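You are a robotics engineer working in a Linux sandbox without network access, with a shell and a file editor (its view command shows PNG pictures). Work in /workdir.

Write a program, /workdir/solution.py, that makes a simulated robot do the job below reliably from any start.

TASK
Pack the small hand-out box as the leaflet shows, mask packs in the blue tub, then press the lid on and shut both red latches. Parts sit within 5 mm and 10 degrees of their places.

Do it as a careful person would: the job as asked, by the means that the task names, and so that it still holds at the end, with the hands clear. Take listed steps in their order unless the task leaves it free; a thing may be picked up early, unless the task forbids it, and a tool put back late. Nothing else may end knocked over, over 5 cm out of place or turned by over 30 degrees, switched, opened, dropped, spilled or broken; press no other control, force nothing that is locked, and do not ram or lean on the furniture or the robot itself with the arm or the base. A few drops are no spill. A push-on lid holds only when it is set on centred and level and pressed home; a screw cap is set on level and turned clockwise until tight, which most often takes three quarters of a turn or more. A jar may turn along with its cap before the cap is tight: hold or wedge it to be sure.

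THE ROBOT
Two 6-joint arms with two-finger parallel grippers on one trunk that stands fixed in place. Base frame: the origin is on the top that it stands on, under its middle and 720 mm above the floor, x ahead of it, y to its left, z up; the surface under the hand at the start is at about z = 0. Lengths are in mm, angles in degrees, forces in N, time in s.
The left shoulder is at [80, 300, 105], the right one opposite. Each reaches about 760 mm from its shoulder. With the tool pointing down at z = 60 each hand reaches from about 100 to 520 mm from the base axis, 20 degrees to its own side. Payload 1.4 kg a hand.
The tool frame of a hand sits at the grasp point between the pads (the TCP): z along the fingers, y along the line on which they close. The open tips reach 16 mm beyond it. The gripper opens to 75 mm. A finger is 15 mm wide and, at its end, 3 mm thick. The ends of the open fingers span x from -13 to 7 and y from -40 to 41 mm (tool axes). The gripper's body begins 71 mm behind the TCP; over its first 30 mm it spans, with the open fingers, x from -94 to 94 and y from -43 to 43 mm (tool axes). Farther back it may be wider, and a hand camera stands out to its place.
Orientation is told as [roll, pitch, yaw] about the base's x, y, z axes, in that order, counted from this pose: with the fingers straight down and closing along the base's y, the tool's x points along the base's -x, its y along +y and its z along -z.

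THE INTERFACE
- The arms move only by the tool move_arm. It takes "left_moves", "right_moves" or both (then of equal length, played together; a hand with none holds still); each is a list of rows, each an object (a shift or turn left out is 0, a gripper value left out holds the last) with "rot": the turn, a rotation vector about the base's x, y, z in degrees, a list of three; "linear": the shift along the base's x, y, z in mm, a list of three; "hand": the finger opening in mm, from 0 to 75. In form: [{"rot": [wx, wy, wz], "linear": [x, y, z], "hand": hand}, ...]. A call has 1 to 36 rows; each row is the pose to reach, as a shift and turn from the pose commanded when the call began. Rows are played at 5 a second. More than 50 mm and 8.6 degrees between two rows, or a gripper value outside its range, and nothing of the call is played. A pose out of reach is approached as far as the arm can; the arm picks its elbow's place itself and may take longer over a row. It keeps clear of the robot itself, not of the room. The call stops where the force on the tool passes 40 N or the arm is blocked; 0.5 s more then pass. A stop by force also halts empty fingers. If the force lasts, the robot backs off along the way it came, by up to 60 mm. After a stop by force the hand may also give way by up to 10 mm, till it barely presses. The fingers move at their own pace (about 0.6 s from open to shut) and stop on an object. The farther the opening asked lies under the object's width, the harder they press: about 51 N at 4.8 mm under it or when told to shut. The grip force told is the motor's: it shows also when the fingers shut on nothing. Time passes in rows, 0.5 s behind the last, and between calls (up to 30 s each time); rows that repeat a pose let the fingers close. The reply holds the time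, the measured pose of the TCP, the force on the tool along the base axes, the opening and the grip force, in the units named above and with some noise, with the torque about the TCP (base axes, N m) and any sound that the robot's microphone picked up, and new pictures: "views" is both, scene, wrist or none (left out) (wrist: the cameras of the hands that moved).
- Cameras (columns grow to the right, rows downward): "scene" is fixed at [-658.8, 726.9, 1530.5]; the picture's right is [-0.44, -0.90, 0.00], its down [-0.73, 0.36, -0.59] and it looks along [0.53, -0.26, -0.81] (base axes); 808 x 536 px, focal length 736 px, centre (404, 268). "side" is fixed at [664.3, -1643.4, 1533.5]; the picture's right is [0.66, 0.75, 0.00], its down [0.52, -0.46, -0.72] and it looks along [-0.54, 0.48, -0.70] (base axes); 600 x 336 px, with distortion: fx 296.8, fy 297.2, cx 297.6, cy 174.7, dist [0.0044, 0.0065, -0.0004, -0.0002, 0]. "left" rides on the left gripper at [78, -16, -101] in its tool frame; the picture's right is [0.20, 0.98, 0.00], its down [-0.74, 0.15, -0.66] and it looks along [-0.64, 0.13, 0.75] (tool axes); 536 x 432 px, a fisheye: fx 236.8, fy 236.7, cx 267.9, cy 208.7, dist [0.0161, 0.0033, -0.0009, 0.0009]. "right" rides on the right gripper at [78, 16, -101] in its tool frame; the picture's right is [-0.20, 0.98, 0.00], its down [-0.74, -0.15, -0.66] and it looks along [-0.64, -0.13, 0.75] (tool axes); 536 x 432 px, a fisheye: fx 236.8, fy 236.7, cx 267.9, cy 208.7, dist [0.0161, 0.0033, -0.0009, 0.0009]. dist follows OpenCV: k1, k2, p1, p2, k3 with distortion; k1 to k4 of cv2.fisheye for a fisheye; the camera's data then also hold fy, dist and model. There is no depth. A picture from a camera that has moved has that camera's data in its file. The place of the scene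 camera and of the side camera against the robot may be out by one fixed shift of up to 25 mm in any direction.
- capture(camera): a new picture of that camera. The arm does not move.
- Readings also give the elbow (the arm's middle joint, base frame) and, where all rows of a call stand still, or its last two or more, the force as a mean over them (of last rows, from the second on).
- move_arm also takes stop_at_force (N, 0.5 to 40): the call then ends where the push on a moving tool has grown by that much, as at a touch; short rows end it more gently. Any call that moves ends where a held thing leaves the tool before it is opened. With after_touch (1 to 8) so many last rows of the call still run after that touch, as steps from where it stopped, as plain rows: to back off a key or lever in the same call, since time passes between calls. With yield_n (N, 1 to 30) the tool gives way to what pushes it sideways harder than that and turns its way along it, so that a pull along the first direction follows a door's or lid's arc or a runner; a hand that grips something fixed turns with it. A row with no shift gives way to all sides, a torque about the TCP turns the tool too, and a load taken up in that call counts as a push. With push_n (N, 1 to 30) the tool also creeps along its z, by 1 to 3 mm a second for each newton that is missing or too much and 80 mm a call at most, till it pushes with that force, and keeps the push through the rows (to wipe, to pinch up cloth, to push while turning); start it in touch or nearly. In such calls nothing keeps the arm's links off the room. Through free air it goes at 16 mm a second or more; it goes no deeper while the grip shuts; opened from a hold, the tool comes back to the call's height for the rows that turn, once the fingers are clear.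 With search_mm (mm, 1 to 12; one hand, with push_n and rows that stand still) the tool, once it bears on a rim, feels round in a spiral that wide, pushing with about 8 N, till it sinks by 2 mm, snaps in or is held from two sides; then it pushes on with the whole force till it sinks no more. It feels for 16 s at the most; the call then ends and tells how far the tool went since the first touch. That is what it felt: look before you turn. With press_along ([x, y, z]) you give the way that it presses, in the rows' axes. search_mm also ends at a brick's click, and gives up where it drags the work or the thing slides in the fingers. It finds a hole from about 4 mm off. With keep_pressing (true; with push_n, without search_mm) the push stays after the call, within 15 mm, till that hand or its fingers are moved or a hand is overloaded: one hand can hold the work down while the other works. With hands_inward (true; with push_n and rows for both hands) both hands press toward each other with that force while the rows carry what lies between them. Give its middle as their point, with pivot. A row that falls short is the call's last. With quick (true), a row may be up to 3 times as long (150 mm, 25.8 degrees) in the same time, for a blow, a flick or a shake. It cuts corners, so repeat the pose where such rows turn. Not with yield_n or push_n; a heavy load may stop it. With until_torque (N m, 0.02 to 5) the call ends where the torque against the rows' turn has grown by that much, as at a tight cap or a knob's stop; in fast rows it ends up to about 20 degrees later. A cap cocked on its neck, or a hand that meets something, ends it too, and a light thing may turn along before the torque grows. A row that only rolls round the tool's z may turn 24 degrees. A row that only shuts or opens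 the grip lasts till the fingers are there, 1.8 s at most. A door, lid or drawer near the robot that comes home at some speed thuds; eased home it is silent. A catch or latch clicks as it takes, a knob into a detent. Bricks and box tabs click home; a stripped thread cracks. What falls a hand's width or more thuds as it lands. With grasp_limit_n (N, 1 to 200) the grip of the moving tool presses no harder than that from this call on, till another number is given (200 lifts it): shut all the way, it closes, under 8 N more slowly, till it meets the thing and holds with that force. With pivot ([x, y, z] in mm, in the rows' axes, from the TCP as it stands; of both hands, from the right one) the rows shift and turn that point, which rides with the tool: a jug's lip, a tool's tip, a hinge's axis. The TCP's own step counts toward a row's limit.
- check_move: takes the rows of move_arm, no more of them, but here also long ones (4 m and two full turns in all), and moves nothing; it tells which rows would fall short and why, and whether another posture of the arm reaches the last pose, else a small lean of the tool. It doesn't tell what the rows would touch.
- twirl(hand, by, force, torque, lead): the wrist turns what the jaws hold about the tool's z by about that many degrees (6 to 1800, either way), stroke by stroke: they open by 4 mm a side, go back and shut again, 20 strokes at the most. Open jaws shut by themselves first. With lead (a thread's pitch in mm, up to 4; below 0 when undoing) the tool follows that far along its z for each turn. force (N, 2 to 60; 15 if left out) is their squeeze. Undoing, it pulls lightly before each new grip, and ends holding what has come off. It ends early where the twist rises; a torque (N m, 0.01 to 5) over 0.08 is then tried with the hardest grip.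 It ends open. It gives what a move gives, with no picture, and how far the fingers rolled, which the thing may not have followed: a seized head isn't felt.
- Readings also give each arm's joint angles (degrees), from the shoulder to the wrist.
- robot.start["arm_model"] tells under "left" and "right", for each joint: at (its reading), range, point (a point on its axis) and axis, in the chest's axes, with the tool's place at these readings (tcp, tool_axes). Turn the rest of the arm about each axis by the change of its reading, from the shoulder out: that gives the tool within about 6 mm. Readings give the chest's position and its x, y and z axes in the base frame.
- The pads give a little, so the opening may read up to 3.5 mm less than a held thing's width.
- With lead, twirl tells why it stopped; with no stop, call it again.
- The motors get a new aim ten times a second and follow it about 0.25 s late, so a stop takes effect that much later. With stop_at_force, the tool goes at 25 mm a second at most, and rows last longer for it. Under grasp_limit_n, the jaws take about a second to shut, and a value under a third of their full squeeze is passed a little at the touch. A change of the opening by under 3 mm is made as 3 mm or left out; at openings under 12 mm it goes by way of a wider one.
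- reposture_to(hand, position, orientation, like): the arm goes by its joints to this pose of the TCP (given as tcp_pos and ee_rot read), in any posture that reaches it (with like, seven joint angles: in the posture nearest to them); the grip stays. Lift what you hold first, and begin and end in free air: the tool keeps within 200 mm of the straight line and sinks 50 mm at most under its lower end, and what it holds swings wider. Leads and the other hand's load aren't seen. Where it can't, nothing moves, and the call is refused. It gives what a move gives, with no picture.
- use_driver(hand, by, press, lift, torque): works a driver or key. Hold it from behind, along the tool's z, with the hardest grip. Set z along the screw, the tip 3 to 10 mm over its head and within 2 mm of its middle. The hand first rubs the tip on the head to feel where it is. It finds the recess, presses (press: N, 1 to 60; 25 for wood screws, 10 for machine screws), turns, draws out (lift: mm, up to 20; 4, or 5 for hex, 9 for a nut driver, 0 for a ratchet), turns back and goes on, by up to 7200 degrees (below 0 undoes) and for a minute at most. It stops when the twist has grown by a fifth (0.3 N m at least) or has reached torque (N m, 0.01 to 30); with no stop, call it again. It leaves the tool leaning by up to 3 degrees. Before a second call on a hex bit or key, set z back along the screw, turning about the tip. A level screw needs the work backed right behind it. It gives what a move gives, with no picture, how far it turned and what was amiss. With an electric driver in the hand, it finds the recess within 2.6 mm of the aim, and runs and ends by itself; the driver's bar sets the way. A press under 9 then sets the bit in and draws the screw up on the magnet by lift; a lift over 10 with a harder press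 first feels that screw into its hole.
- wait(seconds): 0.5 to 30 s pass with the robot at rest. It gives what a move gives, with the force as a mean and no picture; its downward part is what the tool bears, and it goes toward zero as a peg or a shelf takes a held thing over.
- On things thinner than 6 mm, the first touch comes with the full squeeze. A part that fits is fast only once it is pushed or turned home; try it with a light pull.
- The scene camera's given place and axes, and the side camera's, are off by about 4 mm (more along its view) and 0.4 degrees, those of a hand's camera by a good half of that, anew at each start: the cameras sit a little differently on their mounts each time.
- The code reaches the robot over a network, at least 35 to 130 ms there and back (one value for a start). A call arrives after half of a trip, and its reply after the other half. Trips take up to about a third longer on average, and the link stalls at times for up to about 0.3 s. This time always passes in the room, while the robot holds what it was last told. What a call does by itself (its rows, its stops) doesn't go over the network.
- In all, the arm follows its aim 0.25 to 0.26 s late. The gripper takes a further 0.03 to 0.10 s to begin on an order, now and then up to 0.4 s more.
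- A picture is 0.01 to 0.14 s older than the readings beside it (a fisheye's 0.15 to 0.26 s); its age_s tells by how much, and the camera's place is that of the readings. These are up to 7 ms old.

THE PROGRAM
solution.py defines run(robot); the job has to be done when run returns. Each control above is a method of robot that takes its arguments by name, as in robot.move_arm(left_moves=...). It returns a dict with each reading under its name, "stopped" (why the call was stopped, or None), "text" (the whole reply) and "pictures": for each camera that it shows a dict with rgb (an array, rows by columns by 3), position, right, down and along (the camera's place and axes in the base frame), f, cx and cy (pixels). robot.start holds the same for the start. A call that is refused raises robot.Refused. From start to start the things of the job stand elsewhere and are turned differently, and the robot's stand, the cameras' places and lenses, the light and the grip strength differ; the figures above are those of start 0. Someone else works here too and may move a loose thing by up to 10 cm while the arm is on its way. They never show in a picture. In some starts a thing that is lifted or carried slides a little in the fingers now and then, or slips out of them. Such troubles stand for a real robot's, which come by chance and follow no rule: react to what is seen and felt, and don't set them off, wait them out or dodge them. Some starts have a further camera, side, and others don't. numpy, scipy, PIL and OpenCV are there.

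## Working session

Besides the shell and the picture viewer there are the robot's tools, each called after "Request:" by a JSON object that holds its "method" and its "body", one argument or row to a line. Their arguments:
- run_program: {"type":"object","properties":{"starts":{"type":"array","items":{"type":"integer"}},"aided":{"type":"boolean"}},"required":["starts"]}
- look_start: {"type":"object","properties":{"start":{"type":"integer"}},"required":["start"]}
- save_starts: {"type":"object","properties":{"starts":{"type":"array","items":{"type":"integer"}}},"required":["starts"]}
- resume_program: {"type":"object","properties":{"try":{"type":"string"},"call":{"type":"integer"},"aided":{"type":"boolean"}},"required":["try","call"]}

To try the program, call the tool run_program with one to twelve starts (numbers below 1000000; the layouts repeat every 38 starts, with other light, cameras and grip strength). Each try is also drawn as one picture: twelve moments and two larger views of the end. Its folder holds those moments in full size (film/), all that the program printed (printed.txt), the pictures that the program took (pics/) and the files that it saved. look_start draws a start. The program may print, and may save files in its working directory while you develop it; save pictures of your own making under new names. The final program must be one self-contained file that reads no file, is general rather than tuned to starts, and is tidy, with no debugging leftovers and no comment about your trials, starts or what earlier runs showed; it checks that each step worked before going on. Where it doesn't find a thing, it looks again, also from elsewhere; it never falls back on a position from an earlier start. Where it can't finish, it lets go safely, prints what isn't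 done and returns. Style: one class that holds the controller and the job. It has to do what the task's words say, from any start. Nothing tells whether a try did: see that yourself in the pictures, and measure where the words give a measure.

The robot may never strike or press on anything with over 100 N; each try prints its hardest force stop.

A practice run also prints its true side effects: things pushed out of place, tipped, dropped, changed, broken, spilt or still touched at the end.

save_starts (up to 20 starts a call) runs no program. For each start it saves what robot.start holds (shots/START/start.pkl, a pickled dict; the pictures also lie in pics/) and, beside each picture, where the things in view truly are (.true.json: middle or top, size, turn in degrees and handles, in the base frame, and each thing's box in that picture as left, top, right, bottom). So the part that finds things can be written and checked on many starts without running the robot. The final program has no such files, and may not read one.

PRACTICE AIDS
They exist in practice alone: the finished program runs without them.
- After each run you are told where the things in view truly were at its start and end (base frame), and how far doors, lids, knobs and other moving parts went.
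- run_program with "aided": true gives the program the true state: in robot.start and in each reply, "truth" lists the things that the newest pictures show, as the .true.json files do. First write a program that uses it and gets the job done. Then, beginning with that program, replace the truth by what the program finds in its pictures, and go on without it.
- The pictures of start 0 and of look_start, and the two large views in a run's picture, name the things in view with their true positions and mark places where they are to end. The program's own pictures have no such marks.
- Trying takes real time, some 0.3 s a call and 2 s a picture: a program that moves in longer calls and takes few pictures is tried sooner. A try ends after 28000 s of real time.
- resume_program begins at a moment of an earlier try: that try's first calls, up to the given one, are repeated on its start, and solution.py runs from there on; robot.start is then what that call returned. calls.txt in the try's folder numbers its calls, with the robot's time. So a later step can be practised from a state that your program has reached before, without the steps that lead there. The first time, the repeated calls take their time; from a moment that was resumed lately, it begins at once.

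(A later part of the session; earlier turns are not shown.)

```bash
cd /workdir/dev; wc -l shapes.py see.py find.py plan.py job.py devrun.py replay.py build.py; cat ed.py; cat build.py
```

```text
   112 shapes.py
   455 see.py
   392 find.py
   520 plan.py
   769 job.py
   134 devrun.py
    56 replay.py
    16 build.py
  2454 total
def sub(f,a,b,n=1):
    s=open(f).read(); assert s.count(a)>=1,(f,a); assert n!=1 or s.count(a)==1,(f,a,s.count(a)); open(f,'w').write(s.replace(a,b))
def between(f,a,b,new):
    s=open(f).read(); i=s.index(a); j=s.index(b,i) if b else len(s); open(f,'w').write(s[:i]+new+s[j:])
import re, sys, os
seen = set()
def load(name):
    if name in seen: return ''
    seen.add(name)
    out = []
    for line in open(f'/workdir/dev/{name}.py'):
        m = re.match(r'from (\w+) import \*', line)
        out.append(load(m.group(1)) if m and os.path.exists(f'/workdir/dev/{m.group(1)}.py') else line)
    return ''.join(out)
text = load(sys.argv[1])
if sys.argv[1] == 'final':
    text = open('/workdir/dev/head.txt').read() + ''.join(l for l in text.splitlines(True) if not l.rstrip().endswith('#D'))
    text = re.sub(r'\n{3,}(?=    )', '\n\n', text)
    text = re.sub(r'\n+(?=# -{20})', '\n\n\n', text)
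open('/workdir/solution.py', 'w').write(text)
```

```bash
cd /workdir/dev; cat job.py
```

```text
from plan import *

# ---------------------------------------------------------------- the job

ORDER = ('tub', 'mask', 'wipes', 'bottle', 'lid')
# Where each kind belongs: what takes it, and its places there.
PLACES = {'tub': ('box', [flat(-79, 0, 0, 4)]), 'mask': ('tub', [flat(0, y, 0, 3) for y in SLOTS]),
          'wipes': ('box', [flat(33.3, y, 0, 4) for y in SLOTS]), 'bottle': ('box', [flat(103.2, y, 0, 4) for y in SLOTS]),
          'lid': ('box', [flat(0, 0, 0, SEAT)])}
SQUEEZE = {'tub': 25, 'mask': 20, 'wipes': 32, 'bottle': 25, 'lid': 50}
# Where a thing that has caught on an edge is aimed in the next tries.
DODGES = [(0, 0, 0), (0, 0, 0), (2, 2, 0), (-2, -2, 0)]
# The joints' stiffness in N m per radian.
STIFFNESS = np.array([200, 300, 300, 10, 12, 7])
# Poses to look over the table from, as polar() takes them.
VIEWS = [(-15, 330, 300, -28, 100), (-55, 330, 300, -28, 100), (-50, 260, 165, 0, 0), (-45, 330, 300, -28, -100),
         (-10, 330, 300, -28, -100), (0, 230, 260, -25, 0)]
VIEWS = {'left': [(65, 300, 290, -27, 100), (25, 300, 290, -27, 100)] + VIEWS + [(35, 160, 160, -3, 40)],
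         'right': [(5, 300, 290, -27, 100)] + VIEWS + [(10, 160, 160, -3, 40)]}
VIEWS = {hand: [polar(hand, *view) for view in views] for hand, views in VIEWS.items()}
# Where an idle hand waits: drawn in, or reaching out when the other hand works near the arms' feet.
PARK = {'left': [(50, 160, 230, -27, 0), (40, 330, 230, -27, 0)], 'right': [(28, 160, 230, -27, 0), (22, 330, 230, -27, 0)]}
# So many steps may be spent on each part of the job, and so often may an arm find no way.
PATIENCE, HINDRANCES = 16, 3


class Setback(Exception):
    """A step can't be taken to its end. The next one starts from what is known then."""


def paced(poses, speed):
    """The way along the poses, in steps that start and end gently."""
    steps = np.array([gap(b, a) for a, b in zip(poses, poses[1:])])
    lengths = np.maximum(norm(steps[:, :3] * (1, 1, 1.7)) / 46, norm(steps[:, 3:]) / 8) / speed + 1e-6
    run, n = np.r_[0, np.cumsum(lengths)], 1
    while True:
        rates = np.minimum(np.minimum(np.arange(1, n + 1) / 3, np.arange(n, 0, -1) / 4), 1)
        if rates.sum() >= run[-1]:
            break
        n += 1
    ends = np.cumsum(rates) * run[-1] / rates.sum()
    return poses[:1] + [nudge(poses[k], steps[k] * (s - run[k]) / lengths[k]) for s, k in zip(ends, np.searchsorted(run[1:-1], ends))]


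def stepped(poses):
    """The poses after the first, with more between them where a step is too long for one row."""
    rows = []
    for a, b in zip(poses, poses[1:]):
        d = gap(b, a)
        n = int(max(norm(d[:3]) / 48, norm(d[3:]) / 8.2)) + 1
        rows += [nudge(a, d * k / n) for k in range(1, n + 1)]
    return rows


class Packer:
    """Drives the arms and does the job."""

    def __init__(self, robot):
        self.robot, self.reply = robot, robot.start
        self.scene = Planner(robot.start)
        self.slack = {hand: np.zeros(6) for hand in SIDE}
        self.parked, self.heard, self.last_seen, self.hindrances = {}, set(), None, 0
        self.home, self.astray, self.unlatched = None, False, list(turns('lid'))

    def note(self, *what):  #D
        self.robot.write('%d %.0f' % (self.robot.calls, self.reply['t']), *[np.round(w, 1) if isinstance(w, (np.ndarray, float)) else w for w in what])  #D

    # ------------------------------------------------------------ moving

    def read(self, hand):
        return read_pose(self.reply, hand)

    def tool(self, hand):
        """Where a tool really is."""
        return nudge(self.scene.true_pose(hand, ik(hand, self.read(hand))), self.slack[hand])

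    def reading(self, hand, T):
        """What a tool's pose reads when it really is at T."""
        return fk(hand, np.clip(self.scene.joints_for(hand, nudge(T, -self.slack[hand])), LOW, HIGH))

    def width(self, hand):
        return self.reply[hand + '_width']

    def held(self, hand):
        return next((thing for thing in self.scene.things if thing.holder == hand and thing.grip), None)

    def bulk(self, hand):
        """Points on a hand and on its load."""
        thing, points = self.held(hand), hand_points(self.width(hand))
        return np.vstack([points, thing_points(thing, thing.T) + (0, 0, 0, 20 * thing.knocked)]) if thing else points

    def force(self, hand):
        return np.array(self.reply.get(hand + '_mean force', self.reply[hand + '_ft_force']))

    def touch(self, hand):
        """The growth of force that tells a touch: the straighter the elbow, the more of the joints' friction shows as force."""
        return float(6.4 / max(np.sin(np.radians(ik(hand, self.read(hand))[2] - 14)), 0.4))

    def play(self, hand, poses, width=None, look=False, **stops):
        """Sends an arm along poses, given as it reads them; the first stands for where it is. Tells whether it got through."""
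        base, poses = poses[0], stepped(poses + poses[-1:] * (3 if look else 0))
        self.parked.pop(hand, None)
        while poses:
            rows = np.array([gap(T, base) for T in poses[:36]])
            rows = rows[np.cumsum(norm(rows[:, 3:]) > 170) == 0]
            moves = [dict(linear=row[:3].tolist(), rot=row[3:].tolist()) for row in rows]
            if width is not None:
                moves[0]['hand'] = float(np.clip(width, 0, 75))
            base, poses = poses[len(rows) - 1], poses[len(rows):]
            self.reply = self.robot.move_arm(**{hand + '_moves': moves}, views='wrist' if look and not poses else 'none', **stops)
            self.heard.update(re.findall(r'\w+', ' '.join(re.findall('heard:.*', self.reply['text']))))
            short = self.reply['stopped'] or 'out of reach' in self.reply['text']
            if short:  #D
                self.note('stop', str(self.reply['stopped'] or [r for k, r in self.reply.items() if 'reach' in k])[:85], gap(self.read(hand), base), self.reply[hand + '_ft_force'])  #D
            self.mind_load(hand)
            if short:
                return False
        return True

    def mind_load(self, hand):
        """Checks that the fingers still have their load. If not, it is to be looked for."""
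        thing = self.held(hand)
        if thing and 'left the tool' in (self.reply['stopped'] or ''):
            self.reply = self.robot.wait(seconds=1)
        if thing and self.width(hand) < 0.45 * thing.grip.thickness:
            self.note('SLIPPED', thing.kind, self.tool(hand)[:3, 3], self.heard)  #D
            self.forget(thing, self.tool(hand))
            raise Setback(f'a {thing.kind} slipped out of the fingers')

    def go(self, hand, way, speed=1.0, width=None, look=False, wind=False):
        """Takes a tool through true poses. With wind, the wrist ends turning the way that it will turn when the hand goes down,
        so that its friction doesn't hold it back then."""
        poses, ending = [self.read(hand)] + [self.reading(hand, T) for T in way], []
        if wind:
            q = ik(hand, poses.pop())
            first, *ending = [fk(hand, q + np.eye(6)[3] * share * min(4, HIGH[3] - q[3])) for share in (1, 0.6, 0.2, 0)]
            poses.append(first)
        return self.play(hand, paced(poses, speed) + ending, width, look)

    def travel(self, hand, goal, width=None, look=False, wind=False):
        """Goes over the things on the table to a pose."""
        for stops in range(3):
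            way = self.scene.route(hand, self.tool(hand), self.scene.eased(hand, goal), self.bulk(hand), stops)
            if self.go(hand, way[1:], 1.0, width, look, wind) or norm(gap(self.tool(hand), way[-1])) < 25:
                return
            if 'other arm' not in self.reply['text']:
                self.lift(hand, 30)
            elif other(hand) in self.parked:
                self.park(other(hand), not self.parked[other(hand)])
            else:
                self.swing_out(other(hand))
        self.hindrances += 1
        raise Setback(f'the {hand} arm is hindered')

    def swing_out(self, hand):
        """Turns a whole arm about its foot, away from the other one."""
        q = ik(hand, self.tool(hand))
        way = [fk(hand, q - np.eye(6)[0] * angle) for angle in np.linspace(0, np.clip(q[0] + 20, 5, 40), 6)[1:]]
        self.go(hand, [self.scene.aloft(hand, T, self.bulk(hand)) for T in way])

    def lift(self, hand, rise, look=False):
        """Goes straight up, at least until the hand is clear of all on the table."""
        self.go(hand, self.scene.climb(hand, self.tool(hand), self.bulk(hand), rise)[1:], look=look)

    def sink(self, hand, goal):
        """Goes down to a pose near by, for a picture from there."""
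        self.glide(hand, self.scene.eased(hand, goal), 10, look=True, gently=8)

    def glide(self, hand, goal, pace=6.0, look=False, gently=None):
        """Goes straight to a pose near by. With gently, it stops at that much more than a touch."""
        start = self.read(hand)
        d = gap(self.reading(hand, goal), start)
        n = int(max(norm(d[:3]) / pace, norm(d[3:]) / 4)) + 4
        rates = np.minimum(np.minimum(np.arange(1, n + 1), np.arange(n, 0, -1)), 4)
        shares = np.r_[0, np.cumsum(rates) / rates.sum(), 1]
        stops = {} if gently is None else dict(stop_at_force=self.touch(hand) + gently)
        return self.play(hand, [nudge(start, d * share) for share in shares], look=look, **stops)

    def line_up(self, hand, goal, height, within):
        """Creeps down from a height until the tool is right over goal(0). Joints that keep moving one way trail least."""
        for rise in height - np.arange(0, 7, 2):
            free = self.glide(hand, goal(rise), 2, gently=8)
            off = gap(self.tool(hand), goal(rise))
            self.note('   line', off)  #D
            if not free or norm(off[:2]) < within and norm(off[3:]) < within:
                break

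    def wiggle(self, hand, radius):
        """Rubs round in two circles, twisting a little and bearing down lightly."""
        start = self.read(hand)
        swell = [(a, radius * min(a / 120, 1, (720 - a) / 120)) for a in range(0, 721, 40)]
        self.play(hand, [start] + [nudge(start, np.r_[r * rz(a)[:2, 0], -4, 0, 0, r * rz(1.5 * a)[1, 0] / 4]) for a, r in swell])

    def press(self, hand, slant, rest, sound):
        """Presses down ever harder, and sideways by the share slant, until a sound is heard. rest is the force read in free air.
        The command leads by as much as the joints give, so that the fingertips stay where they are."""
        start = lead = self.read(hand)
        q = ik(hand, start)
        points, axes, tool = chain(hand, q)
        levers = np.cross(axes, apply(tool, (0, 0, TIP)) - points) / 1000
        felt = deeper = 0
        for force in (7, 11, 15, 19, 23, 27, 30, 32):
            if sound in self.heard or norm(self.force(hand)) > 33 or start[2, 3] - self.read(hand)[2, 3] > 18:
                break
            push = slant * np.clip(felt + 2, 0, force) - UP * force
            d = gap(raised(fk(hand, q + np.degrees(levers @ push / STIFFNESS)), -deeper), lead)
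            if not self.play(hand, [nudge(lead, d * share) for share in (0, 0.3, 0.7, 1, 1, 1)]):
                return
            lead, felt = nudge(lead, d), (self.force(hand) - rest)[2]
            self.note('   press', force, deeper, self.force(hand) - rest, gap(self.read(hand), start))  #D
            deeper += np.clip((force - felt) / 4, -2, 2)
        self.play(hand, paced([lead, start], 0.3))

    def fingers(self, hand, width, **limit):
        self.play(hand, [self.read(hand)] * 3, width, **limit)

    def park(self, hand, reaching=False):
        if self.parked.get(hand) != reaching:
            self.travel(hand, polar(hand, *PARK[hand][reaching]))
            self.parked[hand] = reaching

    # ------------------------------------------------------------ looking

    def shot(self, hand):
        if hand not in self.reply['pictures']:
            self.play(hand, [self.read(hand)], look=True)
        return self.scene.shot(hand, self.reply)

    def look(self, hand, unsure=None, wanted=None):
        """Brings the estimate up to date from a hand's picture. Things that are plainly gone from their places are forgotten,
        and so is the wanted one if it doesn't show."""
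        shot = self.shot(hand)
        lost = self.scene.follow(shot, unsure)
        self.slack[hand] = shot.slack
        self.note('look', shot.slack, ' '.join('%s%.2f/%d' % (t.kind[:2] + '*' * bool(t.holder), *s) for t, s in shot.shares.items() if s[1] > 14 and (s[0] < 0.6 or t.holder or s[1] > 100)), 'LOST' * sum(not t.packed and (t is wanted or s > 50) for t, s in lost.items()))  #D
        self.robot.looked(self, shot)  #D
        if lost.get(self.scene.kit()[0], 0) > 60:
            self.astray = True
            raise Setback('the box is not where it was')
        for thing, size in lost.items():
            if thing not in self.scene.kit() and (thing is wanted or size > 50):
                self.forget(thing, thing.T)
        if wanted in lost:
            raise Setback(f'the {wanted.kind} is not where it was')

    def forget(self, thing, T):
        self.last_seen = T[:3, 3]
        self.scene.remove(thing)

    def scan(self, hand, views):
        """Pictures from each of some poses."""
        self.park(other(hand))
        shots = []
        for view in views:
            self.travel(hand, view, 0, look=True)
            shots.append(self.shot(hand))
            if self.scene.things and not self.astray:
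                self.look(hand)
        return shots

    def survey(self):
        """Finds all the things, and how the arms and cameras differ from their readings."""
        scene = self.scene
        shots = self.scan('left', VIEWS['left']) + self.scan('right', VIEWS['right'])
        box = scene.add('box', np.eye(4), (1, 1, 0.3, 0.1, 0.1, 1))
        if not scene.find_box(shots):
            scene.remove(box)
            raise Setback('the box was not found')
        scene.find_wall(shots)
        for kind in COUNTS:
            scene.find(shots, kind)
        tips = [scene.add('fingers', np.eye(4), np.full(6, 0.3)) for _ in SIDE]
        for thing, hand in zip(tips, SIDE):
            thing.holder = hand
        scene.fit(shots, scene.things, (6, 4, 3, 3))
        for thing in tips:
            scene.remove(thing)
        self.note('survey', scene.wall, *[(t.kind, t.T[:2, 3].round().tolist(), round(heading(t.T))) for t in scene.things])  #D

    def sweep(self, spot):
        """Takes picture after picture of the table, beginning round a spot. Yields the latest few."""
        def distance(choice):
            hand, T = choice
            ray = T[:3, :3] @ (-0.35, 0, 1)
            return norm((T[:3, 3] - ray * T[2, 3] / ray[2] - spot)[:2]) + 100 * (hand in self.parked)

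        shots = []
        for hand, view in sorted([(hand, view) for hand in SIDE for view in VIEWS[hand]], key=distance):
            shots += self.scan(hand, [view])
            if len(shots) > 1:
< truncated lines 291-472 >
...       thing.knocked = True
            self.hover(hand, thing, goal, ENTRY[thing.kind])
            swung = norm(gap(inv(thing.T), thing.grip.G)[3:])
            if swung > 15 and thing.kind != 'bottle' or not self.scene.can_visit(hand, thing, [goal(0), goal(ENTRY[thing.kind])]):
                break
        return False

    def seat(self, hand, lid, box, place):
        """Sets the lid on the box and presses it home. The lid hides the box, so the box is first looked at from either side."""
        goal = self.aim(lid, box, place)
        for _ in range(2):
            for y in sorted((-110, 110), key=lambda y: norm((apply(box.T, (0, y, 0)) - self.tool(hand)[:3, 3])[:2])):
                sides = [self.aim(lid, box, pose((x, y, 0)) @ place) for x in (0, -50, 50, -100, 100)]
                tools = np.array([self.scene.aloft(hand, side(34), self.bulk(hand)) for side in sides])
                fine = (self.scene.faults(tools, self.bulk(hand)) < 30) & (margin(self.scene.readings(hand, tools)) > 1)
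                if fine.any():
                    self.hover(hand, lid, sides[np.argmax(fine)], 25)
            self.travel(hand, self.scene.aloft(hand, goal(30), self.bulk(hand)), wind=True)
            self.come_over(hand, lid, goal, ENTRY['lid'])
            rest = self.force(hand)
            self.heard.clear()
            self.glide(hand, goal(-4), 4, gently=0)
            for radius in (0, 6, 11):
                if radius:
                    self.wiggle(hand, radius)
                self.note('   lid at', radius, gap(self.tool(hand) @ lid.T, goal(0) @ lid.T))  #D
                if self.height(hand, lid, goal) < 6:
                    self.press(hand, np.zeros(3), rest, 'snap')
                if 'snap' in self.heard:
                    return True
        return False

    def stand(self, hand, thing, frame, place):
        """Stands a carried thing on a free spot."""
        goal = self.aim(thing, frame, place)
        if thing.knocked:
            self.travel(hand, self.scene.aloft(hand, goal(40), self.bulk(hand)), wind=True)
            self.sink(hand, goal(35))
        else:
            self.hover(hand, thing, goal, 10)
            self.come_over(hand, thing, goal, 10)
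        self.lower(hand, thing, goal, -4, 8, (0, 1, 5))
        self.let_go(hand, thing, [raised(laid(thing.kind, self.tool(hand) @ thing.T), place[2, 3] if frame else 0)])

    def let_go(self, hand, thing, guesses):
        """Opens the hand a little, lifts it off to one side and sees in which of the guessed poses the thing has come to rest."""
        scene = self.scene
        scene.release(thing, self.tool(hand), (2, 2, 1.5, 2, 1.5, 2))
        self.fingers(hand, thing.grip.thickness + 2 * (10 if thing.kind == 'lid' else RELEASE))
        way = scene.climb(hand, self.tool(hand), self.bulk(hand), 35)
        asides = np.array([scene.eased(hand, pose(y * way[-1][:3, 1] * (1, 1, 0) + 10 * UP) @ way[-1]) for y in (-80, 80)])
        self.go(hand, way[1:] + [asides[np.argmin(scene.visit_costs(hand, asides, Room([]), 30, 0))]], look=True)
        self.scene.shaken()
        self.judge(hand, thing, guesses)

    def judge(self, hand, thing, guesses):
        """Finds from the newest picture how a thing rests, and whether that is in its place."""
        container = self.container(thing.kind)
        before = container.T
        self.look(hand, unsure=thing)
        shot = self.shot(hand)
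        shot.slack = self.slack[hand]
        if not self.scene.settle(shot, thing, [container.T @ inv(before) @ T for T in guesses]):
            self.note('NOT SEEN', shot.tried)  #D
            self.forget(thing, thing.T)
            return
        shift, turn = self.misfit(thing, thing.T)
        thing.packed = 'snap' in self.heard if thing.kind == 'lid' else norm(shift) < 6 and turn < 8
        if thing.packed and thing.kind != 'lid':
            self.scene.tie(thing, container, self.nearest_place(thing.kind, thing.T))
        self.note('rests', shift, turn, thing.packed, shot.tried)  #D
        self.robot.looked(self, shot)  #D

    def restings(self, thing, T):
        """The ways a thing near T may rest at its place: right, or a pack with one end up on the slot's wall."""
        place = self.nearest_place(thing.kind, T)
        angle = np.degrees(np.arcsin((ENTRY[thing.kind] - 6) / 100))
        return [place] + [slanted(place, end, angle, -5) for end in (1, -1) if thing.kind in ('mask', 'wipes')]

    def deliver(self, hand, thing, place):
        """Packs a carried thing."""
        if not (self.seat if thing.kind == 'lid' else self.insert)(hand, thing, self.container(thing.kind), place):
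            raise Setback(f'a {thing.kind} would not go in')
        self.let_go(hand, thing, self.restings(thing, self.tool(hand) @ thing.T))

    def set_aside(self, thing):
        """Stands a carried thing on the table near by."""
        if thing.knocked and thing.kind != 'bottle':
            thing.T = inv(thing.grip.G)
        self.park(other(thing.holder))
        self.stand(thing.holder, thing, None, self.scene.aside(thing.holder, thing, self.tool(thing.holder)))

    def pass_over(self, thing):
        """Holds out a thing that was picked up lying, and takes it by its top with the other hand."""
        giver, scene = thing.holder, self.scene
        carry = scene.handover(thing, giver, thing.T, thing.grip.thickness)
        self.note('==== pass', carry.cost, *([] if carry.grip is None else [carry.grip.at, carry.grip.G[0, 2], carry.place[:3, 3], carry.place[2, :3]]))  #D
        if carry.cost == np.inf:
            self.set_aside(thing)
            return
        thing.tries[carry.hand] += 1
        self.park(carry.hand)
        self.travel(giver, carry.place @ inv(thing.T), look=True)
        self.check_load(giver, thing)
        carry.thing = scene.add(thing.kind, self.tool(giver) @ thing.T, (2, 2, 3, 1.5, 1.5, 1.5))
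        try:
            self.take(carry)
        finally:
            if carry.thing in scene.things:
                scene.remove(thing if carry.thing.holder else carry.thing)
        if carry.thing.holder:
            self.fingers(giver, thing.grip.opening(0, 9))
            self.glide(giver, self.tool(giver) @ pose((0, 0, -80)), 12)
            self.swing_out(giver)
            self.park(giver)
            self.mind_load(carry.hand)
            scene.loosen([carry.thing], (1.5, 0.2, 1, 0.3, 3, 0.3), apply(carry.thing.T, carry.grip.at))

    def drag(self, carry, squeeze):
        """Slides a thing over the table."""
        hand, thing = carry.hand, carry.thing
        if not self.reach(carry):
            return
        self.fingers(hand, 0, grasp_limit_n=squeeze)
        hold = inv(thing.T) @ self.tool(hand)
        d = gap(carry.place @ carry.turn, thing.T)
        self.go(hand, [raised(nudge(thing.T, d * f), 1) @ hold for f in np.linspace(0.1, 1, 10)], 0.35)
        self.glide(hand, carry.place @ carry.turn @ hold)
        T = self.tool(hand) @ inv(hold)
        self.note('dragged', gap(T, carry.place @ carry.turn))  #D
        self.fingers(hand, self.scene.opening(thing, carry.grip, carry.lean) + 4)
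        thing.T = flat(*T[:2, 3], heading(T), thing.T[2, 3])
        self.scene.doubt(thing, STANDING / 2, anew=True)
        self.glide(hand, self.tool(hand) @ pose((0, 0, -30)), 10, look=True)
        self.look(hand)

    def advance(self, kind):
        """Makes one trip toward packing the things of a kind. One that sits askew in the box is seen to first."""
        places, loose = self.vacant(kind), self.loose(kind)
        askew = [thing for thing in loose if self.scene.in_box(thing)]
        carry = self.scene.choose(askew or loose, places)
        if carry.cost == np.inf:
            next(self.sweep((askew or loose)[0].T[:3, 3]))
            raise Setback(f'a {kind} is out of reach')
        carry.thing.tries[carry.hand] += 1
        if carry.place is None:
            self.note('==== pick', carry.thing.kind, carry.hand, carry.cost, 'lean', carry.lean, 'at', carry.grip.at, carry.grip.G[:3, 2], carry.thing.middle())  #D
            self.take(carry)
            return
        final = any(carry.place is place for place in places)
        frame = self.container(kind) if final else self.all('box')[0] if carry.place[2, 3] > 9 else None
        place = (inv(frame.T) if frame else np.eye(4)) @ carry.place @ carry.end_turn
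        self.note('====', kind, carry.hand, carry.cost, 'lean', carry.lean, 'at', carry.grip.at, carry.thing.T[:2, 3], '->', place[:3, 3], 'drag' * carry.drag)  #D
        if carry.drag:
            self.drag(carry, 10)
        elif self.take(carry):
            if final:
                self.deliver(carry.hand, carry.thing, place)
            else:
                self.stand(carry.hand, carry.thing, frame, place)

    # ------------------------------------------------------------ the latches

    def sight(self, hand, lid, turn):
        """Looks at a latch. Returns its hinge and its angle; the angle is None if the latch doesn't show."""
        shot = self.shot(hand)
        self.scene.doubt(lid, (3, 3, 0.3, 0.1, 0.1, 0.8))
        self.look(hand)
        expected = lid.T @ turn @ HINGE
        hinge, angle, share = self.scene.sight_latch(shot, expected)
        self.note('latch', angle, (inv(expected) @ hinge)[:3, 3], share)  #D
        if share < 0.6:
            return expected, None
        if norm(gap(hinge, expected)) > 8:
            lid.T = hinge @ inv(turn @ HINGE)
        return hinge, angle

    def swing(self, hand, hinge, R):
        """Lifts a latch up to its catch with the side of the closed fingers."""
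        self.go(hand, [hinge @ before_latch(R, 45)], 0.4)
        self.glide(hand, hinge @ before_latch(R, 30))
        if not self.glide(hand, hinge @ before_latch(R, 0), 5, gently=3) and gap(self.tool(hand), hinge @ before_latch(R, 0))[2] > 4:
            return
        self.glide(hand, hinge @ pose((2, 0, 0)) @ behind_latch(R, -12))
        end = hinge @ pose((-3, 0, 0)) @ behind_latch(R, 88)
        arc = [self.reading(hand, hinge @ behind_latch(R, angle)) for angle in range(-10, 89, 7)]
        if self.play(hand, [self.read(hand)] + arc):
            self.glide(hand, end)
        self.note('   swung', overhang(R), hinge[:3, :3].T @ gap(self.tool(hand), end)[:3], self.force(hand))  #D
        self.glide(hand, pose(18 * hinge[:3, 0]) @ self.tool(hand))

    def fasten(self, lid, turn):
        """Shuts one latch: swings it up, then presses on its lip. Tells whether it is home."""
        hinge = lid.T @ turn @ HINGE
        _, hand, swinging, pressing = self.scene.latching(hinge)
        self.note('==== latch', hand, hinge[:2, 3])  #D
        self.park(other(hand), bool(hinge[0, 3] < 200))
        self.heard.clear()
        self.travel(hand, hinge @ before_latch(swinging, 70), 0, look=True)
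        hinge, angle = self.sight(hand, lid, turn)
        if angle is None:
            return False
        if angle < 72:
            self.swing(hand, hinge, swinging)
        self.travel(hand, raised(hinge @ on_latch(pressing, 82), 20), look=True)
        hinge, angle = self.sight(hand, lid, turn)
        if 'click' not in self.heard and (angle or 0) > 68:
            def goal(rise):
                return raised(hinge @ on_latch(pressing, min(angle, 86)), rise)

            self.line_up(hand, goal, 12, 1.5)
            rest = self.force(hand)
            self.glide(hand, goal(-5), 3, gently=0)
            self.note('   touch', hinge[:3, :3].T @ gap(self.tool(hand), goal(0))[:3])  #D
            self.press(hand, -0.42 * hinge[:3, 0], rest, 'click')
            self.lift(hand, 20, look=True)
            angle = self.sight(hand, lid, turn)[1]
        return 'click' in self.heard and (angle or 0) > 62

    def shift_box(self, carry):
        """Slides the closed box by the bar on its lid."""
        if carry.cost == np.inf:
            raise Setback('the bar on the lid is out of reach')
        lid = carry.thing
        self.note('==== room', carry.hand, carry.cost, gap(carry.place, lid.T))  #D
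        lid.tries[carry.hand] += 1
        try:
            self.drag(carry, SQUEEZE['lid'])
        finally:
            lid.T = lid.T @ inv(carry.turn)

    def close(self):
        """Makes one move toward shutting the latches. From now on the lid stands for the whole box."""
        lid = self.all('lid')[0]
        if self.home is None:
            self.home, lid.tries = lid.T, dict.fromkeys(SIDE, 0)
            for thing in [thing for thing in self.scene.things if thing is not lid]:
                self.scene.remove(thing)
        carry = self.scene.make_room(lid, self.unlatched)
        if carry:
            self.shift_box(carry)
            return
        self.unlatched.reverse()
        if self.fasten(lid, self.unlatched[0]):
            self.unlatched.pop(0)

    def displaced(self):
        """Whether the closed box stands well off its place."""
        off = np.zeros(6) if self.home is None else gap(self.all('lid')[0].T, self.home)
        return bool(norm(off[:2]) > 32 or abs(off[5]) > 20)

    # ------------------------------------------------------------ the whole job

    def load(self):
        return next((thing for thing in self.scene.things if thing.holder), None)

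    def missing(self):
        """What is still to be done, in its order."""
        parts = [kind for kind in ORDER for _ in range(COUNTS[kind] - sum(thing.packed for thing in self.all(kind)))]
        return parts * ('lid' in parts) + ['latch'] * len(self.unlatched) + ['box back in its place'] * self.displaced()

    def step(self):
        """Does the next thing that the job needs."""
        kind = self.missing()[0]
        if not self.scene.things:
            self.survey()
        elif self.astray:
            self.find_kit()
        elif self.load():
            (self.set_aside if self.load().grip.by_top else self.pass_over)(self.load())
        elif kind == 'latch':
            self.close()
        elif kind not in ORDER:
            self.shift_box(self.scene.bring_home(self.all('lid')[0], self.home))
        elif self.lacking() and (self.last_seen is not None or not self.loose(kind)):
            self.search()
        else:
            self.advance(kind)

    def attempt(self, action, *args):
        try:
            action(*args)
        except (Setback, self.robot.Refused) as why:
            self.note('SETBACK', why)  #D
            print('Setback:', why)

    def run(self):
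        steps = Counter()
        while self.missing() and steps[len(self.missing())] < PATIENCE and self.hindrances < HINDRANCES:
            self.robot.checkpoint(self)  #D
            steps[len(self.missing())] += 1
            self.attempt(self.step)
        self.robot.checkpoint(self)  #D
        if self.load():
            self.attempt(self.set_aside, self.load())
        for hand in SIDE:
            self.attempt(self.park, hand)
        print('Not done: ' + ', '.join(self.missing()) if self.missing() else 'The box is packed and shut.')
```

```bash
cd /workdir/dev; sed -n 288,475p job.py
```

```text
        for hand, view in sorted([(hand, view) for hand in SIDE for view in VIEWS[hand]], key=distance):
            shots += self.scan(hand, [view])
            if len(shots) > 1:
                yield shots[-4:]

    def lacking(self):
        return [kind for kind in ORDER if len(self.all(kind)) < COUNTS[kind]]

    def search(self):
        """Looks for one of the things that are missing, first near where one was last seen, and then at it from close by."""
        spot = (300, 0, 0) if self.last_seen is None else self.last_seen
        for shots in self.sweep(spot):
            for kind in self.lacking():
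                T = self.scene.spot(shots, kind)
                self.note('spot', kind, [(round(float(f[0]), 2), round(float(f[2]), 2), round(f[3])) for f in self.scene.found], 'none' if T is None else apply(T, MIDDLE[kind]))  #D
                if T is None:
                    continue
                close = self.scan(*self.scene.viewpoints(apply(T, MIDDLE[kind])))
                T = self.scene.spot(close, kind)
                self.note('spot close', kind, len(close), [(round(float(f[0]), 2), round(float(f[2]), 2), round(f[3])) for f in self.scene.found])  #D
                if T is not None:
                    self.scene.enter(close, kind, T)
                    self.robot.found(self, close)  #D
                    return
        self.last_seen = None
        raise Setback('not found: ' + ', '.join(self.lacking()))

    def find_kit(self):
        """Looks for the box, open or closed, after it has been moved."""
        scene, was = self.scene, self.scene.kit()[0]
        for shots in self.sweep(was.T[:3, 3]):
            if scene.find_box(shots) if was.kind == 'box' else scene.find_closed(shots):
                self.astray = False
                return
        raise Setback('the box was not found')

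    # ------------------------------------------------------------ carrying

    def all(self, kind):
        return self.scene.all(kind)

    def loose(self, kind):
        return [thing for thing in self.all(kind) if not thing.packed]

    def container(self, kind):
        return self.all(PLACES[kind][0])[0]

    def vacant(self, kind):
        """The places of a kind that are to be filled next: a row grows from its first thing on."""
        places = [self.container(kind).T @ T for T in PLACES[kind][1]]
        away = [min([norm(t.T[:2, 3] - T[:2, 3]) for t in self.all(kind) if t.packed], default=34) for T in places]
        free = [(a, T) for a, T in zip(away, places) if a > 17]
        return [T for a, T in free if a < min(a for a, _ in free) + 17]

    def nearest_place(self, kind, T):
        places = self.container(kind).T @ np.array([place @ S for place in PLACES[kind][1] for S in turns(kind)])
        return min(places, key=lambda place: norm(gap(T, place)))

    def misfit(self, thing, T):
        """How far a thing at T is from its nearest place: the shift of its middle, and the turn in degrees."""
        middle, place = pose(MIDDLE[thing.kind]), self.nearest_place(thing.kind, T)
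        off = gap(T @ middle, place @ middle)
        return off[:3], norm(off[3:5] if thing.kind == 'bottle' else off[3:])

    def reach(self, carry):
        """Brings the open hand round a thing: down from above, or straight on to one that the other hand holds out.
        Tells whether it got there."""
        hand, thing, grip, scene = carry.hand, carry.thing, carry.grip, self.scene
        thing.T, held_out = thing.T @ carry.turn, self.held(other(hand))
        if not held_out:
            self.park(other(hand))

        def goal(back):
            T = thing.T @ grip.leaned(carry.lean)
            return pose(back * (-T[:3, 2] if held_out else unit(UP - T[:3, 1] * T[2, 1]))) @ T

        opening = scene.opening(thing, grip, carry.lean)
        clear = thing.top() - apply(thing.T, grip.at)[2] + grip.depth + 8
        self.travel(hand, scene.aloft(hand, goal(clear), hand_points(opening)), opening, look=True, wind=True)
        scene.doubt(thing, (4, 4, 0.1, 0.1, 0.1, 3))
        self.look(hand, wanted=thing)
        self.sink(hand, goal(clear + 6))
        scene.doubt(thing, (1, 1, 0.1, 0.1, 0.1, 0.5))
        self.look(hand, wanted=thing)
        self.note('   over', gap(self.tool(hand), goal(clear + 6)))  #D
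        self.line_up(hand, goal, clear, 2.2)
        for _ in range(3):
            self.glide(hand, goal(0), 5, gently=2)
            off = gap(self.tool(hand), goal(0))
            self.note('   at', off)  #D
            if norm(off[:2]) < 3 and -4.5 < off[2] < 2.5:
                return True
        self.glide(hand, goal(clear), 10)
        return False

    def take(self, carry):
        """Picks a thing up. Tells whether the hand has it."""
        hand, thing, grip = carry.hand, carry.thing, carry.grip
        if not self.reach(carry):
            return False
        self.fingers(hand, 0, grasp_limit_n=SQUEEZE[thing.kind])
        self.note('grip', self.width(hand), self.reply[hand + '_gripper_force'])  #D
        if not -6 < self.width(hand) - grip.thickness < 4 + abs(carry.lean) / 5:
            self.fingers(hand, self.scene.opening(thing, grip, carry.lean))
            self.lift(hand, 35)
            self.forget(thing, thing.T)
            return False
        self.scene.grasp(thing, hand, self.tool(hand), grip)
        return True

    def check_load(self, hand, thing):
        """Looks at a carried thing and at what lies below it."""
        was = thing.T  #D
        slid = self.scene.slid(self.shot(hand), thing)
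        if not slid:
            self.scene.loosen([thing], thing.play(), apply(thing.T, thing.grip.at))
        self.look(hand)
        self.note('   in hand', gap(thing.T, was), self.width(hand), 'SLID' * slid)  #D

    @staticmethod
    def aim(thing, frame, place):
        """Tells for each height the tool's pose that holds a thing over a place on the frame (or on the table), as last seen."""
        return lambda rise: raised(frame.T @ place if frame else place, rise) @ inv(thing.T)

    def height(self, hand, thing, goal):
        return gap(self.tool(hand) @ thing.T, goal(0) @ thing.T)[2]

    def hover(self, hand, thing, goal, entry):
        """Carries a thing to above its goal, and looks."""
        self.travel(hand, self.scene.aloft(hand, goal(entry + 9), self.bulk(hand)), look=True, wind=True)
        self.scene.shaken()
        self.check_load(hand, thing)

    def come_over(self, hand, thing, goal, entry):
        """Brings a thing from there to just over the mouth of its place."""
        self.sink(hand, goal(entry + 9))
        self.check_load(hand, thing)
        self.note('   over', gap(self.tool(hand) @ thing.T, goal(0) @ thing.T))  #D
        self.line_up(hand, goal, entry + 3, 1.2)

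    def lower(self, hand, thing, goal, to, within, pushes=(0, 1)):
        """Lowers a thing to a height over its goal, or until it stands. Tells whether it came within so much of that."""
        for push in pushes:
            self.glide(hand, goal(to), 4, gently=push)
            self.note('   down', to, gap(self.tool(hand) @ thing.T, goal(0) @ thing.T))  #D
            if self.height(hand, thing, goal) < to + within:
                return True
        return False

    def enter(self, hand, thing, frame, place, slants):
        """Brings a thing into the mouth of its place. Tells whether it went in. A slant is an end and an angle:
        a pack goes in with that end first, slides down the slot's wall with it until the other end is in too, and is levelled."""
        entry = ENTRY[thing.kind]

        def goal(end, angle, shift):
            return self.aim(thing, frame, slanted(place, end, angle, shift))

        def inside(angle):
            return entry - 14 - 100 * np.sin(np.radians(angle))

        end, angle = next(((end, angle) for end, angle in slants if self.scene.can_visit(
            hand, thing, [goal(end, angle, -2)(rise) for rise in (inside(angle), entry + 9)])), (0, 0))
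        self.note('   slant', end, angle)  #D
        self.hover(hand, thing, goal(end, angle, -4.5), entry)
        self.come_over(hand, thing, goal(end, angle, -4.5), entry)
        entered = self.lower(hand, thing, goal(end, angle, -4.5), entry - 16, 5)
        if entered and end:
            self.glide(hand, goal(end, angle, 5)(entry - 16), 3, gently=3)
            self.note('   leant', gap(self.tool(hand) @ thing.T, goal(end, angle, 0)(entry - 16) @ thing.T))  #D
            self.lower(hand, thing, goal(end, angle, 4), inside(angle), 6)
            self.glide(hand, goal(end, 0, 7)(inside(angle)), 3, gently=3)
            self.note('   leant', gap(self.tool(hand) @ thing.T, goal(end, 0, 0)(inside(angle)) @ thing.T))  #D
        return entered

    def insert(self, hand, thing, frame, place):
        """Lowers a carried thing into its place on the frame. Tells whether it stands as deep as it should."""
        goal, inward = self.aim(thing, frame, place), -np.sign(place[0, 0])
        slants = [(inward, 9), (-inward, 9), (inward, 7), (-inward, 7)]
        for dodge in DODGES:
            hooked = thing.kind == 'wipes' or thing.kind == 'mask' and thing.knocked
            if self.enter(hand, thing, frame, pose(dodge) @ place, slants * hooked):
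                self.lower(hand, thing, goal, -4, 8)
                if self.height(hand, thing, goal) < 8.5:
                    return True
            thing.knocked = True
            self.hover(hand, thing, goal, ENTRY[thing.kind])
            swung = norm(gap(inv(thing.T), thing.grip.G)[3:])
            if swung > 15 and thing.kind != 'bottle' or not self.scene.can_visit(hand, thing, [goal(0), goal(ENTRY[thing.kind])]):
```

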